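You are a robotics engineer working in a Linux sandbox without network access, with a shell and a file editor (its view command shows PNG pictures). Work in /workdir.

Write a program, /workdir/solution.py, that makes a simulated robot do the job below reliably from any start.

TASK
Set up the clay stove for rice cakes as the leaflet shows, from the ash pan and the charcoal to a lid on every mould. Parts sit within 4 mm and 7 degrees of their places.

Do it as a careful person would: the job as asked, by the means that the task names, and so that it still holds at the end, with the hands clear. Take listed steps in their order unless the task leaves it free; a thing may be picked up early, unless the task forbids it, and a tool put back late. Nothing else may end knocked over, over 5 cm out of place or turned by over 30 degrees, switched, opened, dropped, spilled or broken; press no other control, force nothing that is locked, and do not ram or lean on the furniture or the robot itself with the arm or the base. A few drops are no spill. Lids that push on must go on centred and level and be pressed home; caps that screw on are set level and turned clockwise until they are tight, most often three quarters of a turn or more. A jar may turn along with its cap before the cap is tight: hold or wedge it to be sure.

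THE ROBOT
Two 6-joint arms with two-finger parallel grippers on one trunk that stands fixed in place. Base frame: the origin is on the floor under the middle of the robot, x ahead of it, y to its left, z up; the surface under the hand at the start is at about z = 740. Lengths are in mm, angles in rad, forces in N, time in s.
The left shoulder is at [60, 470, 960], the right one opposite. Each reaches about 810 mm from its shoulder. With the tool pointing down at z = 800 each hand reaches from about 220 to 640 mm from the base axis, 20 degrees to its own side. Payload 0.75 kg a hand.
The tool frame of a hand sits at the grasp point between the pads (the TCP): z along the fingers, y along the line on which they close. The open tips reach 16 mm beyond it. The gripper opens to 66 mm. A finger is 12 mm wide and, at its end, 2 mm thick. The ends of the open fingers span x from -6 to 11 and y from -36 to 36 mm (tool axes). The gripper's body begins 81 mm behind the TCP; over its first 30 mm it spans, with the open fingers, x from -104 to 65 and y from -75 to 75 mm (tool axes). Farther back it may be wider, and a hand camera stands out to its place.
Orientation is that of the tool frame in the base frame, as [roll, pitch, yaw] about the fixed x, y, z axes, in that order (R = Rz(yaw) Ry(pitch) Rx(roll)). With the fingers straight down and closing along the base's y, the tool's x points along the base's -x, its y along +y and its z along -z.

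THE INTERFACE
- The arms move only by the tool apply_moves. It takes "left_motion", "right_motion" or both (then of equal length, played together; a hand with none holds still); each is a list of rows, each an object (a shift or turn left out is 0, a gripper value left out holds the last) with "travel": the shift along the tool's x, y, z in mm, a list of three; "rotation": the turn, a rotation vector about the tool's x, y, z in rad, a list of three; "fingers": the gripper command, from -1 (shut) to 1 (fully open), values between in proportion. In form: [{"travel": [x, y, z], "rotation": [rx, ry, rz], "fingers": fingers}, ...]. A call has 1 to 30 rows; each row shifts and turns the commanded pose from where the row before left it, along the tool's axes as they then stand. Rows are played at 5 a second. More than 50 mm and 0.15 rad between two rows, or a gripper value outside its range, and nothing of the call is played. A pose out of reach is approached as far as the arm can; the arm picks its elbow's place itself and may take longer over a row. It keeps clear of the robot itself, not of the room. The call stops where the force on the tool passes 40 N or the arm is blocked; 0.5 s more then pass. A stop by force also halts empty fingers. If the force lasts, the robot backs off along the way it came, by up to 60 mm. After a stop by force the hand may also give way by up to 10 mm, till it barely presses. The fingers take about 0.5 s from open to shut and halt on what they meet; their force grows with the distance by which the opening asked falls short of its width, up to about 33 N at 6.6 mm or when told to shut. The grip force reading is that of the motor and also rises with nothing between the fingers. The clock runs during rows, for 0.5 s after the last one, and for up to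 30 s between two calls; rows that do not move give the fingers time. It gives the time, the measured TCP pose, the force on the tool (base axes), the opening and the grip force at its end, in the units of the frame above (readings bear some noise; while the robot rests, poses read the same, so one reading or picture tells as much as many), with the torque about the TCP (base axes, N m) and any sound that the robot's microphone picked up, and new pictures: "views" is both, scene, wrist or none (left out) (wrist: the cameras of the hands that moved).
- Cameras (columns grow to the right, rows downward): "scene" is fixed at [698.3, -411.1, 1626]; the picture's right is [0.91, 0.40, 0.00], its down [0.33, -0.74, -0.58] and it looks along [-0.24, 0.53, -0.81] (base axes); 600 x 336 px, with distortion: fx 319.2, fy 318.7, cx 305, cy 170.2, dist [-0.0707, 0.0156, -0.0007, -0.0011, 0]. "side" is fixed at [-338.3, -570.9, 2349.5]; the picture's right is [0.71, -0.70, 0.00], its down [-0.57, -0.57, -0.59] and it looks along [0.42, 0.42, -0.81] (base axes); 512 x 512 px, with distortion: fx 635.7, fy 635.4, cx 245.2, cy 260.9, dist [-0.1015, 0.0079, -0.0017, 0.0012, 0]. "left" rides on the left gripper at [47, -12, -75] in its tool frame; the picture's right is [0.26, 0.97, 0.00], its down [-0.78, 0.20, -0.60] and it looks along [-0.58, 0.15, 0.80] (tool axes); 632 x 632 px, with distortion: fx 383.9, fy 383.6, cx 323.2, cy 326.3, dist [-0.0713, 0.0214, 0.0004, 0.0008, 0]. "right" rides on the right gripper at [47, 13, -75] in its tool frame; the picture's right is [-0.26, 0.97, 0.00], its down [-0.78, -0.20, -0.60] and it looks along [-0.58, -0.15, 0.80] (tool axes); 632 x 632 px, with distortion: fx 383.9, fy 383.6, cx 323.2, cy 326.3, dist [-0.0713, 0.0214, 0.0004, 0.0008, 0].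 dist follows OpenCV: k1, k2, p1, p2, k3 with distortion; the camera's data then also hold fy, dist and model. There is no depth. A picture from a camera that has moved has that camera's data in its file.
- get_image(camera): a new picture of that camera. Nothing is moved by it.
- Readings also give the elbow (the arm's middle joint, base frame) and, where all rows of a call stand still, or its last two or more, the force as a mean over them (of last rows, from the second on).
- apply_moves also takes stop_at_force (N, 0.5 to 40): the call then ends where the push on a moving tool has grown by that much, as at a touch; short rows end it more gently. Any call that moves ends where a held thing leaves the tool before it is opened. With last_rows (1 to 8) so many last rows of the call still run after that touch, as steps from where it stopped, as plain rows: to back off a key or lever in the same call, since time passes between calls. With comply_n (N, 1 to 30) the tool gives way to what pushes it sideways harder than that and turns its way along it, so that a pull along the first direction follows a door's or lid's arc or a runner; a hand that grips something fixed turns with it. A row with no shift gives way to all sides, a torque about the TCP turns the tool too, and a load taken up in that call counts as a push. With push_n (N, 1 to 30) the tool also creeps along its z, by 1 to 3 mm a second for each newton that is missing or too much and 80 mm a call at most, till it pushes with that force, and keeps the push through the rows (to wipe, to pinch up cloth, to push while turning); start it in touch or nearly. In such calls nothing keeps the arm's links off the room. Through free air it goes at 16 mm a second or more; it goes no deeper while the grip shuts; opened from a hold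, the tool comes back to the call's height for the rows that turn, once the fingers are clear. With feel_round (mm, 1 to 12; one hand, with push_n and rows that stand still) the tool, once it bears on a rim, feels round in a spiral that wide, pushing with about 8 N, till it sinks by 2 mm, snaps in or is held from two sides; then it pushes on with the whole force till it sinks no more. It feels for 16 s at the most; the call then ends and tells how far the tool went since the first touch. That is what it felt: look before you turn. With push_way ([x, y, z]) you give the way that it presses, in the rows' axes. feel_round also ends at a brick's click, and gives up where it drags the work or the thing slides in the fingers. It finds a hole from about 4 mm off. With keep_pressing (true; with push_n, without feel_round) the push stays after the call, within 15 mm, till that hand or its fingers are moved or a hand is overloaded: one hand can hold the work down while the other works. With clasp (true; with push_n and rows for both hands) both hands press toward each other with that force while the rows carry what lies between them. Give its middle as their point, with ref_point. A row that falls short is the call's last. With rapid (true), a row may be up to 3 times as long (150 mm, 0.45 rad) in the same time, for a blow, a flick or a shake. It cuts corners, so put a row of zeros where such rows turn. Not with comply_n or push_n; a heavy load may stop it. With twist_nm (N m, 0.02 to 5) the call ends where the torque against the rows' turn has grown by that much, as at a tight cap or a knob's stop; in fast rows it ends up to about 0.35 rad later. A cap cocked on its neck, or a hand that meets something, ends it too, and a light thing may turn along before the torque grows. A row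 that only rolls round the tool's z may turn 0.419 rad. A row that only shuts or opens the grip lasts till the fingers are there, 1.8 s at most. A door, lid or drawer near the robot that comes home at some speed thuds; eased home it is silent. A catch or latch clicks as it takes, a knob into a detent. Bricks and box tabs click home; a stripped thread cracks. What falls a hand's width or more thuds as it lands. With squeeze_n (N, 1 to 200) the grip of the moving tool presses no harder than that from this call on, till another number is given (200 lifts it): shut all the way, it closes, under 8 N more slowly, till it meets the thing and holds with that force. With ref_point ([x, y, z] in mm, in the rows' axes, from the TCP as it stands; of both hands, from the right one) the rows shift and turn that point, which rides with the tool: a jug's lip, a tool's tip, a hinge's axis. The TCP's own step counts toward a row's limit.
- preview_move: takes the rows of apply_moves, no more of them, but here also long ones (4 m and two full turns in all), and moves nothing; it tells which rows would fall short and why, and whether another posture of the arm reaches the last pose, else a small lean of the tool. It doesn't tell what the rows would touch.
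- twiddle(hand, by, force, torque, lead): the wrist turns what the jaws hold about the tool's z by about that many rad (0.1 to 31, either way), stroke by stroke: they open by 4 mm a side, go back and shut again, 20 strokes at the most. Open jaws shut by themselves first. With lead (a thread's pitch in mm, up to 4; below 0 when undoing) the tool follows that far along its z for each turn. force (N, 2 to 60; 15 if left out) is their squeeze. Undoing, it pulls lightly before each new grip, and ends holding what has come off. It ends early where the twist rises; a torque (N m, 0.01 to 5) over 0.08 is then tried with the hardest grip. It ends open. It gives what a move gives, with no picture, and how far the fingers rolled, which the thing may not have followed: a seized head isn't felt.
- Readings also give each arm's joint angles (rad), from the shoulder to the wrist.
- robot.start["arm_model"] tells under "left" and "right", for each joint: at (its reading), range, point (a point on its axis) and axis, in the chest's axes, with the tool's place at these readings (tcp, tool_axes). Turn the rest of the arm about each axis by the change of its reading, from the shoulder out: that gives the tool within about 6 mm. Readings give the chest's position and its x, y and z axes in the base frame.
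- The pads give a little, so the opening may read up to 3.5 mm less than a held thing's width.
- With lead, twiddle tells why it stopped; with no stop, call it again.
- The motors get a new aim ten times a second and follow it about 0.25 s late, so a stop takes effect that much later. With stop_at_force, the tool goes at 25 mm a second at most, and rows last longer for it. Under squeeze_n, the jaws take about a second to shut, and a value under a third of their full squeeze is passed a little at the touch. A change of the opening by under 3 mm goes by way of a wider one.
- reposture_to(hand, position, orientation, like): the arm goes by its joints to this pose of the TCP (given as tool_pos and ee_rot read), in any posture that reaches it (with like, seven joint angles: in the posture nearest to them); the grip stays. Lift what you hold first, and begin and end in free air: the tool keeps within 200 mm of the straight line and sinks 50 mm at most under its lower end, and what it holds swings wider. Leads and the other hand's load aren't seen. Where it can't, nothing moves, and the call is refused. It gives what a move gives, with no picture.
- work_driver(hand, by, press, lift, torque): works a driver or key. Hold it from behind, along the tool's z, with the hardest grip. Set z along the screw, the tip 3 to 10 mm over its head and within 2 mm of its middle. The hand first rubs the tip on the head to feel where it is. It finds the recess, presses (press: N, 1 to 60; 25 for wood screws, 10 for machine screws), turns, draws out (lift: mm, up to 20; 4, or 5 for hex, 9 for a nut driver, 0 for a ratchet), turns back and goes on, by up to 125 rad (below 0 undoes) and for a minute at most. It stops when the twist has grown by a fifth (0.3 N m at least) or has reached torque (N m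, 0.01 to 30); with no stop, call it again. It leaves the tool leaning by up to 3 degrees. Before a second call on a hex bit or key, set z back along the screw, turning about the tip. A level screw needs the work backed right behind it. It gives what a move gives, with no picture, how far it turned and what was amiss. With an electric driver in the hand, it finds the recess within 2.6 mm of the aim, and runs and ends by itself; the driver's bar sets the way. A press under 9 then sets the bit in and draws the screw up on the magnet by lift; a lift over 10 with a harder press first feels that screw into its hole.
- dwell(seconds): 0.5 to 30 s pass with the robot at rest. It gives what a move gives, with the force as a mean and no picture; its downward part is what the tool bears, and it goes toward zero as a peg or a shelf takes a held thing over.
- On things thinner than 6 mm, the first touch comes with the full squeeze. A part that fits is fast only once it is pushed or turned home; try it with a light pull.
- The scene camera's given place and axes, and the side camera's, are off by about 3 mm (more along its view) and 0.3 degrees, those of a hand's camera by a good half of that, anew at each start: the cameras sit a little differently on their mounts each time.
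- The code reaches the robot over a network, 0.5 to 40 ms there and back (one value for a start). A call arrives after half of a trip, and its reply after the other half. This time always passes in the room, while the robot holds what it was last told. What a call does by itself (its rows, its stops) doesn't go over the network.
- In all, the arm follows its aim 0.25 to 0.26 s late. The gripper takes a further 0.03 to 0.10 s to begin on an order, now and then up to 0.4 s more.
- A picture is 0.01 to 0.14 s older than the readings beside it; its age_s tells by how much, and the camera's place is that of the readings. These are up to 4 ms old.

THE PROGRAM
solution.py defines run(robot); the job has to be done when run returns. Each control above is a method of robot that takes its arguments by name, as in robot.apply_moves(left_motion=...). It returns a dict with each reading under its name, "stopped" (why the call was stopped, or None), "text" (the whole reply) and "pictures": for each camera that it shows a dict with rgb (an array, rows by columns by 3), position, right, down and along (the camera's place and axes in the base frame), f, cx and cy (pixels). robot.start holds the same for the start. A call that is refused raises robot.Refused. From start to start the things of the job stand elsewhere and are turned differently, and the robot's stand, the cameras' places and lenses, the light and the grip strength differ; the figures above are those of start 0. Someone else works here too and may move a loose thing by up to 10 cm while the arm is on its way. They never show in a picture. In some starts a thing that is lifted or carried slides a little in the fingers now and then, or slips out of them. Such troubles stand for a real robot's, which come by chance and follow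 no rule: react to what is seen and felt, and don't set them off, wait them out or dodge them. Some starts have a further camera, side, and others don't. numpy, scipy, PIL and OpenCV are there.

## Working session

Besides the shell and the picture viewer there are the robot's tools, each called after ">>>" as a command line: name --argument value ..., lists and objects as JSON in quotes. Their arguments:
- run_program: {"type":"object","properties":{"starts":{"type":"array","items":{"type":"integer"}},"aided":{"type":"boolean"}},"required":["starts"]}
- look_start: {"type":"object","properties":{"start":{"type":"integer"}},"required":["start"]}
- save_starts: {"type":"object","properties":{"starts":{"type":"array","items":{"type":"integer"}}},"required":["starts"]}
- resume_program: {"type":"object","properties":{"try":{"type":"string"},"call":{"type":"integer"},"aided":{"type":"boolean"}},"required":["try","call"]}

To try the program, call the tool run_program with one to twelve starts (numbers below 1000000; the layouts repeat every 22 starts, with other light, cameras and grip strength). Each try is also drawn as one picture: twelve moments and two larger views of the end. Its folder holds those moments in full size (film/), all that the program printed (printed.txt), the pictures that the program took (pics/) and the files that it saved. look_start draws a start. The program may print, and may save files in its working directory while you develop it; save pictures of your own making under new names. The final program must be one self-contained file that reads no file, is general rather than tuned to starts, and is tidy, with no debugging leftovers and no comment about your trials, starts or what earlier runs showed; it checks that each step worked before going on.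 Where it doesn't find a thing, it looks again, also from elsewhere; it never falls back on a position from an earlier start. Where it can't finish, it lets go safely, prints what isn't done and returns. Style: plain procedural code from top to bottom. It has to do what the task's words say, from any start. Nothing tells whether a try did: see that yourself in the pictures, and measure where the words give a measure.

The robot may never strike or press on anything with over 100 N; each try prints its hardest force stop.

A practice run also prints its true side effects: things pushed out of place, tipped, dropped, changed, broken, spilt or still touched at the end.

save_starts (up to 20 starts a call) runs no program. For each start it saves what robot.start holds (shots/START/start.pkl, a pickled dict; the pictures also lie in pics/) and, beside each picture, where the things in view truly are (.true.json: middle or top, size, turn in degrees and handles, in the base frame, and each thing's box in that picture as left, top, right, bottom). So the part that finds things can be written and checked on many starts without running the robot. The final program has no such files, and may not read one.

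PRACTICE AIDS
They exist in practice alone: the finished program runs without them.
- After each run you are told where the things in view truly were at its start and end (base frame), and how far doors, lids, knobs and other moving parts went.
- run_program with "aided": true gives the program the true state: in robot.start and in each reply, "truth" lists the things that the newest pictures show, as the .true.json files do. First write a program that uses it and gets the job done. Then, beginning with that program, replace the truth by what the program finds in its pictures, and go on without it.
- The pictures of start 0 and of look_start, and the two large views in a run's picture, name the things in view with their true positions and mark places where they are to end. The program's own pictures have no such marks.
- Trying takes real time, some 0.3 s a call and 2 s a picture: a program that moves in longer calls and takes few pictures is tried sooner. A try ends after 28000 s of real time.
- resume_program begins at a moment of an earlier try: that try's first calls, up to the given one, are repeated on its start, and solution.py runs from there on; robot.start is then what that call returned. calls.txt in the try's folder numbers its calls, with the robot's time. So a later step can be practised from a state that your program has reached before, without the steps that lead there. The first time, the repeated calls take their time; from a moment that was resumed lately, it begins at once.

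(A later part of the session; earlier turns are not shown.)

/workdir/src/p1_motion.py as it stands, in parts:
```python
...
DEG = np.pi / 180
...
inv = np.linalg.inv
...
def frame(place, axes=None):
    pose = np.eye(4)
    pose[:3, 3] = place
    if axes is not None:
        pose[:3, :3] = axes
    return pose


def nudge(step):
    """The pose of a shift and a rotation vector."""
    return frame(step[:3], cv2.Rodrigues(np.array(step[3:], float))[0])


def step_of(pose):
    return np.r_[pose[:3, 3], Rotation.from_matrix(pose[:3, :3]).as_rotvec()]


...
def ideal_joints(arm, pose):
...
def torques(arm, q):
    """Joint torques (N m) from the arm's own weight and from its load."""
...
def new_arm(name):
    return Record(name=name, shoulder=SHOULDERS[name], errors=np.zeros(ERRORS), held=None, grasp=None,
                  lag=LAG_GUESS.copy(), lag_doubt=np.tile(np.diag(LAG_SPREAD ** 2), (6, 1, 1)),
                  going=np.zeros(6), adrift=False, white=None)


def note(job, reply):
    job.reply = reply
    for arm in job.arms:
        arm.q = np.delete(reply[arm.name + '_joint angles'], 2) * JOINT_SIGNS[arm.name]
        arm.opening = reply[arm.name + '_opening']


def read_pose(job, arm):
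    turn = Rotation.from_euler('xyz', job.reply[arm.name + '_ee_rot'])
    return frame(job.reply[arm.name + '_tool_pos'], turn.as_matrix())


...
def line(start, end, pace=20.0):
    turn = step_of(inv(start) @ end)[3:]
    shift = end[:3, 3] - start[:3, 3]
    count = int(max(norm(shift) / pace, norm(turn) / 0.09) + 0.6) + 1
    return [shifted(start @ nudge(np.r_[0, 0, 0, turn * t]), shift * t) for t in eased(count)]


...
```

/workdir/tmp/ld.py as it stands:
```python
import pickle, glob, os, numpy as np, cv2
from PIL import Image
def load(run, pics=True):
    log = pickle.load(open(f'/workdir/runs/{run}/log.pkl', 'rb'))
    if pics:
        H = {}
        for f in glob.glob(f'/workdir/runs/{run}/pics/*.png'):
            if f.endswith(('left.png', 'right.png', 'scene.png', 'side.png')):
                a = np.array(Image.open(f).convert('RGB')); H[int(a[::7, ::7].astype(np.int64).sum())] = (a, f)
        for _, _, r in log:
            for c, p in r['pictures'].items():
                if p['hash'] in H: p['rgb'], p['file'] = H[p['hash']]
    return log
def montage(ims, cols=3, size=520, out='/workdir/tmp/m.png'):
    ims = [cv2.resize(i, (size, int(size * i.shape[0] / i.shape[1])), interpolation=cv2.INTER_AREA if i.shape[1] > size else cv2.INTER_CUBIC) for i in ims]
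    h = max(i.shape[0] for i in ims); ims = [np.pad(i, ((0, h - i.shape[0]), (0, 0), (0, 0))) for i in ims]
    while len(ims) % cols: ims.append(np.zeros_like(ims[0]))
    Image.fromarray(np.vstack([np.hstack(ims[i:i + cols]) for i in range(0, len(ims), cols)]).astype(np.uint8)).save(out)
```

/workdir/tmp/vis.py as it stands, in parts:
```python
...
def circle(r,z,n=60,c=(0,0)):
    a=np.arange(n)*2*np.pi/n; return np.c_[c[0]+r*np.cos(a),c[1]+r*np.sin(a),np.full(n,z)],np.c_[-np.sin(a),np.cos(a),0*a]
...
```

```bash
cd /workdir; cat > tmp/lag.py <<'E'
import sys; sys.path.insert(0,'tmp'); sys.path.insert(0,'src')
from ld import *
from p1_motion import *
np.set_printoptions(precision=2,suppress=True,linewidth=190)
def trace(run):
    log=load(run,False); job=Record(arms=[new_arm('left'),new_arm('right')]); note(job,log[0][2]); C={a.name:read_pose(job,a) for a in job.arms}; out=[]
    for n,k,r in log[1:]:
        q0={a.name:a.q.copy() for a in job.arms}
        if 'left_joint angles' not in r: continue
        note(job,r)
        if n=='reposture_to': C[k['hand']]=frame(k['position'],Rotation.from_euler('xyz',k['orientation']).as_matrix())
        for a in job.arms:
            rows=k.get(a.name+'_motion')
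            if rows is None: continue
            path=[ideal_joints(a,C[a.name])]
            for w in rows:
                C[a.name]=C[a.name]@nudge(np.r_[w.get('travel',[0,0,0]),w.get('rotation',[0,0,0])]); path.append(ideal_joints(a,C[a.name]))
            out.append(Record(arm=a.name,path=np.array(path),q0=q0[a.name],q=a.q.copy(),tq=torques(a,a.q)[0],k=k,r=r))
    return out
E
python - <<'E'
import sys; sys.path.insert(0,'/workdir/tmp')
from lag import *
import matplotlib; matplotlib.use('Agg'); import matplotlib.pyplot as plt
T=trace('009_start0'); fig,ax=plt.subplots(2,6,figsize=(20,8))
for j in range(6):
  for r,arm in enumerate(('left','right')):
    t=[x for x in T if x.arm==arm]
    dq=np.array([(x.q-x.q0)[j] for x in t])/DEG; lag=np.array([(x.path[-1]-x.q)[j] for x in t])/DEG; tq=np.array([x.tq[j] if j==1 else len(x.path) for x in t])
    ax[r,j].scatter(np.arcsinh(dq/0.3),lag,c=tq,s=12,cmap='jet'); ax[r,j].grid(); ax[r,j].set_xticks(np.arcsinh(np.array([-20,-5,-1,0,1,5,20])/0.3),[-20,-5,-1,0,1,5,20])
plt.tight_layout(); plt.savefig('tmp/m.png',dpi=85)
E
```

```text
Traceback (most recent call last):
  File "<stdin>", line 3, in <module>
ModuleNotFoundError: No module named 'matplotlib'
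```

View /workdir/tmp/m.png

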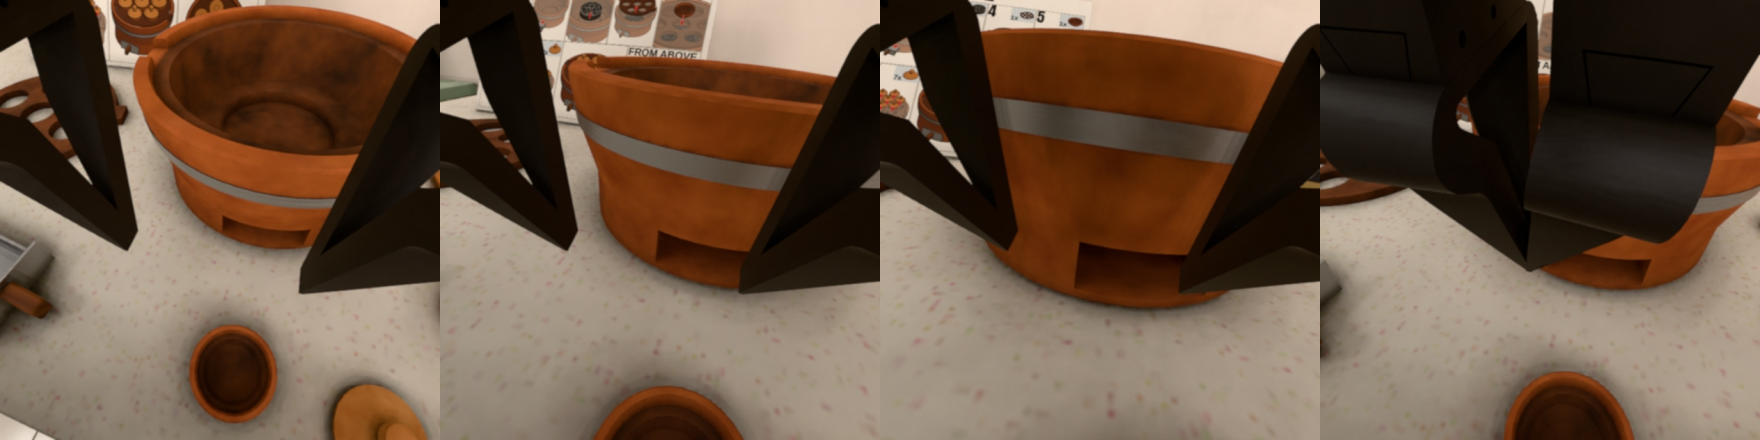

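```bash
cd /workdir; cat >> tmp/ld.py <<'E'
def scatter(x, y, c=None, xr=None, yr=None, size=(280, 300), xt=None, title=''):
    w, h = size; im = np.full((h, w, 3), 255, np.uint8); x = np.asarray(x, float); y = np.asarray(y, float)
    xr = xr or (x.min(), x.max()); yr = yr or (y.min(), y.max()); fx = lambda v: int(30 + (v - xr[0]) / (xr[1] - xr[0] + 1e-9) * (w - 40)); fy = lambda v: int(h - 18 - (v - yr[0]) / (yr[1] - yr[0] + 1e-9) * (h - 30))
    for v, l in (xt or [(v, '%.3g' % v) for v in np.linspace(*xr, 5)]): cv2.line(im, (fx(v), 0), (fx(v), h - 16), (220,) * 3); cv2.putText(im, str(l), (fx(v) - 10, h - 4), 0, .35, (0, 0, 0))
    for v in np.linspace(*yr, 5): cv2.line(im, (28, fy(v)), (w, fy(v)), (220,) * 3); cv2.putText(im, '%.2g' % v, (0, fy(v) + 3), 0, .35, (0, 0, 0))
    c = np.zeros(len(x)) if c is None else np.asarray(c, float); col = cv2.applyColorMap((255 * (c - c.min()) / (np.ptp(c) + 1e-9)).astype(np.uint8)[None], cv2.COLORMAP_JET)[0][:, ::-1]
    for a, b, k in zip(x, y, col): cv2.circle(im, (fx(a), fy(b)), 2, tuple(int(v) for v in k), -1)
    cv2.putText(im, title, (35, 10), 0, .4, (0, 0, 0)); return im
E
python - <<'E'
import sys; sys.path.insert(0,'/workdir/tmp')
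from lag import *
T=trace('009_start0'); ims=[]
for r,arm in enumerate(('left','right')):
  for j in range(6):
    t=[x for x in T if x.arm==arm]
    dq=np.array([(x.q-x.q0)[j] for x in t])/DEG; lag=np.array([(x.path[-1]-x.q)[j] for x in t])/DEG; tq=np.array([x.tq[j] if j==1 else min(len(x.path),8) for x in t]); m=[.6,2.4,1,.6,.8,.6][j]
    ims.append(scatter(np.arcsinh(dq/.3),lag,tq,(-6,6),(-m,m),xt=[(np.arcsinh(v/.3),v) for v in(-20,-5,-1,0,1,5,20)],title=f'{arm} {j}'))
montage(ims,6,280)
E
```

```text
(no output)
```

View /workdir/tmp/m.png

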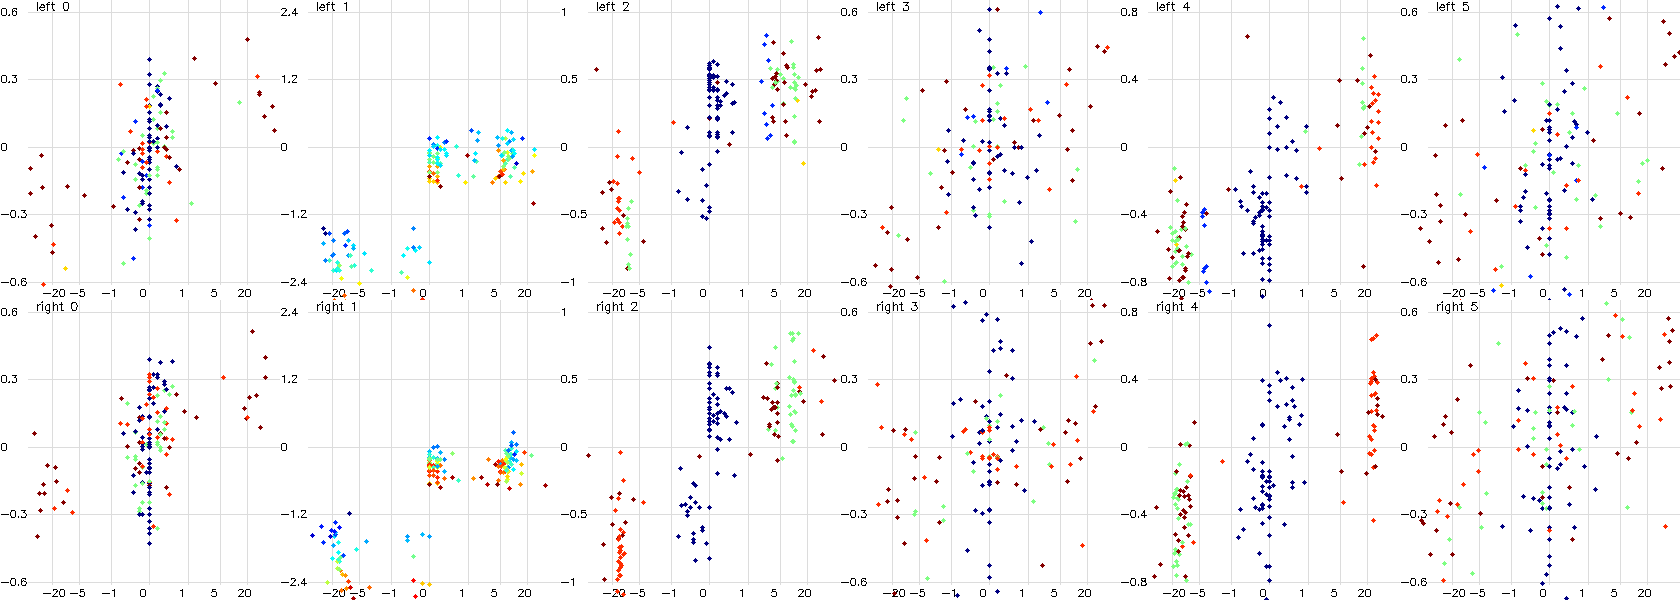

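```bash
cd /workdir; python - <<'E'
import sys; sys.path.insert(0,'/workdir/tmp')
from lag import *
T=trace('009_start0'); ims=[]
t=[x for x in T if x.arm=='left'][:90]
for j in (0,2,3,4,5):
    dq=np.array([(x.q-x.q0)[j] for x in t])/DEG; lag=np.array([(x.path[-1]-x.q)[j] for x in t])/DEG
    ims.append(scatter(np.arange(len(t)),lag,np.sign(np.round(dq,1)),None,(-1,1),size=(560,260),title=f'{j}'))
montage(ims,3,560)
for x in t[:22]: print(len(x.path)-1,'dcmd',(x.path[-1]-x.path[0])/DEG,'dq',(x.q-x.q0)/DEG,'lag',(x.path[-1]-x.q)/DEG)
E
```

```text
8 dcmd [ 35.7   -4.95  24.9    0.57 -21.58  13.5 ] dq [ 35.47  -2.75  24.52   0.57 -21.31  13.35] lag [ 0.23 -2.2   0.38 -0.   -0.26  0.15]
4 dcmd [  0.     8.43  10.03  -0.57 -17.49  -0.69] dq [  0.23   6.53   9.8   -0.29 -17.13  -0.46] lag [ 0.   -0.3   0.61 -0.28 -0.62 -0.08]
4 dcmd [ -0.38   7.7    4.17  -0.   -12.05   0.57] dq [ -0.23   7.62   4.3   -0.29 -11.97   0.57] lag [-0.14 -0.22  0.48  0.   -0.7  -0.08]
1 dcmd [0. 0. 0. 0. 0. 0.] dq [ 0.    0.    0.11  0.   -0.11  0.  ] lag [-0.14 -0.22  0.37  0.   -0.58 -0.08]
1 dcmd [-0.    0.    0.    0.42 -0.   -0.32] dq [0.   0.06 0.   0.   0.   0.23] lag [-0.14 -0.27  0.37  0.42 -0.58 -0.63]
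1 dcmd [ 0.   -0.    0.    0.26  0.   -0.33] dq [ 0.    0.    0.    0.69 -0.17 -0.63] lag [-0.14 -0.27  0.37 -0.   -0.41 -0.33]
6 dcmd [  0.   -17.08 -15.21  -0.58  30.25   0.44] dq [ -0.11 -15.3  -14.44  -0.57  29.91   0.29] lag [-0.03 -2.06 -0.41 -0.01 -0.07 -0.17]
4 dcmd [13.23  9.38 -8.76  0.45  1.02  1.39] dq [13.01  7.51 -8.71  0.17  0.86  1.43] lag [ 0.2  -0.18 -0.46  0.27  0.09 -0.21]
4 dcmd [  0.     6.75  10.81  -0.   -17.16   0.  ] dq [  0.11   6.42  10.31   0.11 -16.56  -0.23] lag [ 0.08  0.15  0.04  0.16 -0.5   0.01]
7 dcmd [ -0.38   7.15   3.5   -0.   -10.72  -0.05] dq [ -0.29   7.39   3.32   0.   -10.83   0.  ] lag [-0.02 -0.09  0.22  0.16 -0.39 -0.03]
1 dcmd [0. 0. 0. 0. 0. 0.] dq [ 0.    0.11  0.11  0.   -0.11  0.  ] lag [-0.02 -0.21  0.11  0.16 -0.27 -0.03]
1 dcmd [ 0.37 -2.51 -0.   -0.    0.6   0.07] dq [ 0.17 -0.4   0.    0.    0.52  0.23] lag [ 0.19 -2.32  0.11  0.16 -0.19 -0.19]
1 dcmd [-0.    2.48  0.    0.   -0.55 -0.  ] dq [ 0.    0.17  0.    0.   -0.29 -0.11] lag [ 0.19 -0.01  0.11  0.16 -0.45 -0.08]
6 dcmd [  0.   -15.8  -14.38   0.    27.75   0.  ] dq [  0.34 -13.69 -13.64  -0.11  26.99   0.29] lag [-0.16 -2.11 -0.64  0.27  0.31 -0.36]
12 dcmd [-47.16 -22.22  29.99  28.59 -24.01 -54.08] dq [-46.93 -22.8   28.93  28.13 -22.92 -53.57] lag [-0.4  -1.53  0.42  0.73 -0.78 -0.87]
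2 dcmd [-0.21  3.02  2.82  2.15 -4.1  -3.23] dq [-0.57  1.2   3.15  2.69 -4.47 -4.01] lag [-0.03  0.29  0.09  0.2  -0.41 -0.09]
13 dcmd [  0.47   7.95   6.52   9.16 -11.63 -11.99] dq [  0.29   8.14   6.42   9.28 -11.63 -12.2 ] lag [ 0.15  0.11  0.19  0.07 -0.41  0.12]
1 dcmd [0. 0. 0. 0. 0. 0.] dq [0.   0.06 0.11 0.11 0.   0.  ] lag [ 0.15  0.05  0.08 -0.04 -0.41  0.12]
1 dcmd [ 0.   -1.78 -0.   -0.45  0.    0.36] dq [ 0.   -0.29  0.   -0.52  0.    0.23] lag [ 0.15 -1.45  0.08  0.03 -0.41  0.25]
1 dcmd [0.   1.75 0.   0.32 0.   0.19] dq [ 0.11  0.23  0.    0.   -0.06  0.4 ] lag [ 0.04  0.07  0.08  0.35 -0.36  0.04]
4 dcmd [ -0.34 -10.91 -10.16 -11.4   16.32  15.18] dq [ -0.23  -9.34  -9.4  -11.17  15.58  15.3 ] lag [-0.08 -1.5  -0.69  0.12  0.38 -0.07]
14 dcmd [ -9.5    6.23  -4.2  -45.73 -10.52  96.18] dq [ -9.4    4.7   -4.18 -45.09  -9.8   95.68] lag [-0.18  0.03 -0.7  -0.53 -0.34  0.42]
```

View /workdir/tmp/m.png

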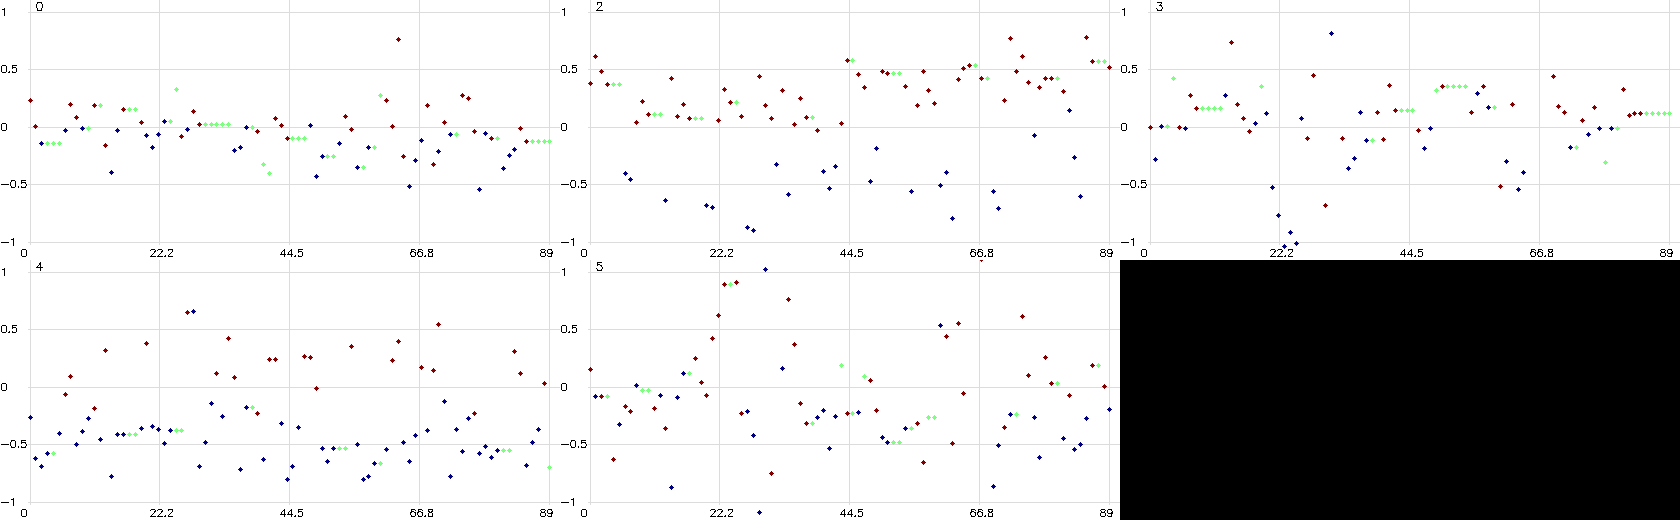

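```bash
cd /workdir; python - <<'E'
import sys; sys.path.insert(0,'/workdir/tmp')
from ld import *
log=pickle.load(open('/workdir/runs/005_start0/log.pkl','rb'))
ims=[p['rgb'][::-1,::-1].copy() for r in log for c,p in (r.get('pictures') or {}).items() if c=='left']
for i,m in enumerate(ims): cv2.putText(m,str(i),(10,80),0,3,(0,255,0),6)
montage(ims[:42],11,150)
E
```

```text
(no output)
```

View /workdir/tmp/m.png

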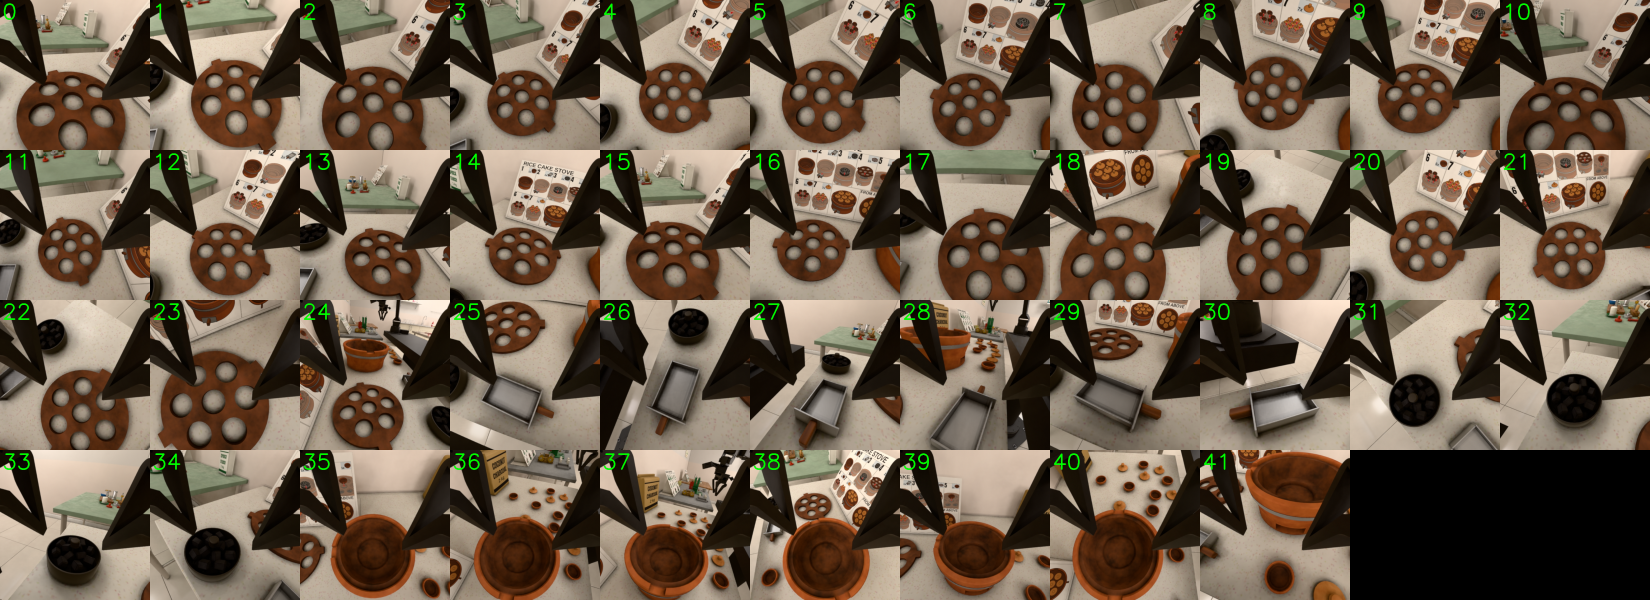

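```bash
cd /workdir; python - <<'E'
import sys; sys.path.insert(0,'/workdir/tmp')
from ld import *
log=pickle.load(open('/workdir/runs/005_start0/log.pkl','rb'))
ims=[p['rgb'][::-1,::-1].copy() for r in log for c,p in (r.get('pictures') or {}).items() if c=='left']
l2=load('008_start0'); p=[p['rgb'][::-1,::-1].copy() for n,k,r in l2[1:] for c,p in r['pictures'].items()]
g=lambda a:(255*(a/255.)**.7).astype(np.uint8)
A=[ims[26][230:630,120:520],ims[29][230:630,150:550],g(ims[31][280:600,120:440]),ims[35][200:632,100:532],p[9][330:632,100:402],ims[41][380:632,230:632]]
def feat(a):
    a=a.astype(np.float32); f=a[...,0]-a[...,2]*1.17; return np.repeat(np.clip(f*1.8+20,0,255)[...,None],3,2).astype(np.uint8)
montage(A+[feat(A[3]),feat(A[4])],4,440)
E
```

```text
(no output)
```

View /workdir/tmp/m.png

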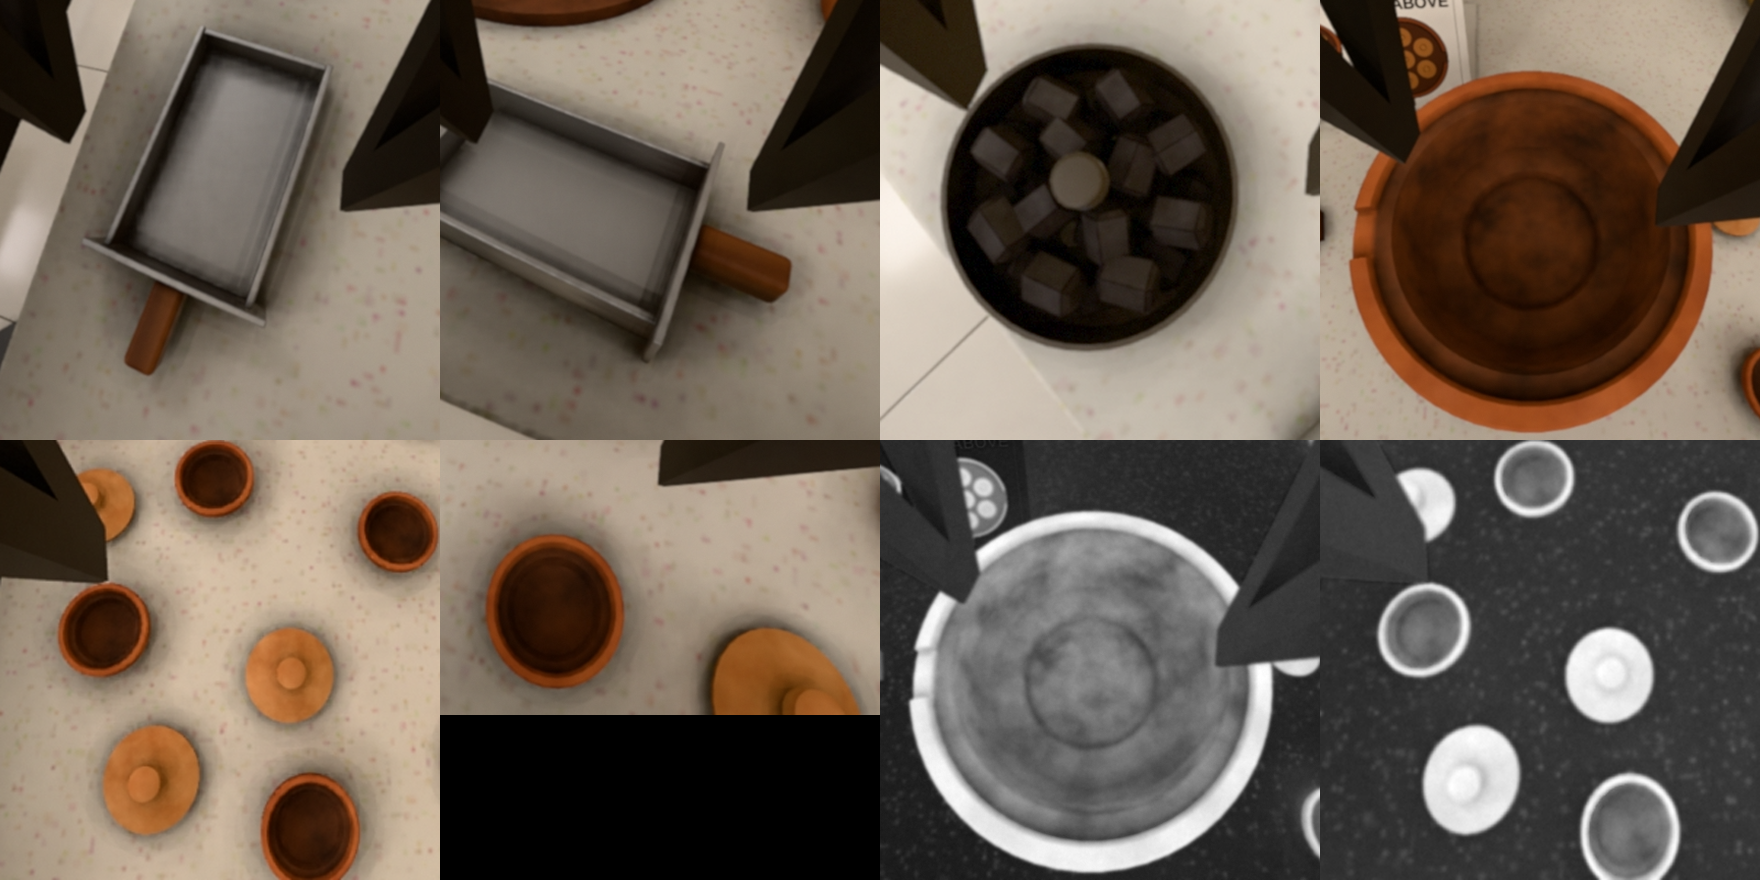

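```bash
cd /workdir; python - <<'E'
import sys; sys.path.insert(0,'/workdir/tmp')
from lag import *
M=[];W=[]
for s in range(22):
    r=pickle.load(open(f'shots/{s}/start.pkl','rb')); job=Record(arms=[new_arm('left'),new_arm('right')]); note(job,r)
    for a in job.arms:
        p=r['pictures'][a.name]; C=frame(p['position'],np.array([p['right'],p['down'],p['along']]).T); m=inv(read_pose(job,a))@C
        if a.name=='left': M.append(step_of(m)*[1,1,1,57,57,57])
        x=p['rgb'][::4,::4].reshape(-1,3).astype(float); pl=x[(x.min(1)>60)&(x.max(1)<1.6*x.min(1))]; w=np.median(pl,0); W.append(np.r_[w[0],w[1:]/w[0],len(pl)/len(x)])
print(np.mean(M,0),np.std(M,0)); W=np.array(W); print(W.min(0),W.max(0)); print({k:v for k,v in p.items() if k!='rgb'})
for run in ('008_start0','008_start12'):
  print([int(np.median((lambda x:x[(x.min(1)>60)&(x.max(1)<1.6*x.min(1))])(p['rgb'][::4,::4].reshape(-1,3).astype(float))[:,0])) for n,k,r in load(run)[1:] for p in r['pictures'].values()])
log=pickle.load(open('runs/006_start0/log.pkl','rb'))
print([log[i]['left_opening'] for i in range(12,20)])
montage([(255*(log[i]['pictures']['left']['rgb'][::-1,::-1]/255.)**.6).astype(np.uint8) for i in (14,16,17,18)],4,440)
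E
```

```text
[ 47.14 -12.57 -75.94 -30.99 -23.87  72.07] [0.52 0.53 0.19 0.04 0.07 0.06]
[139.     0.88   0.73   0.45] [213.     1.05   0.99   0.65]
{'position': array([ 304.1,  -28. , 1069.9]), 'right': array([ 0.26,  0.97, -0.01]), 'down': array([ 0.78, -0.2 ,  0.6 ]), 'along': array([ 0.57, -0.16, -0.8 ]), 'f': 383.9, 'cx': 323.2, 'cy': 326.3, 'fy': 383.6, 'dist': array([-0.07,  0.02,  0.  ,  0.  ,  0.  ]), 'model': 'radial', 'age_s': 0.025}
[173, 151, 183, 169, 182, 170, 155, 174, 189, 194, 160]
[167, 160, 176, 149, 161, 152, 147, 138, 168, 158, 152]
[0.1, 8.1, 16.2, 32.9, 48.9, 56.1, 65.8, 65.8]
```

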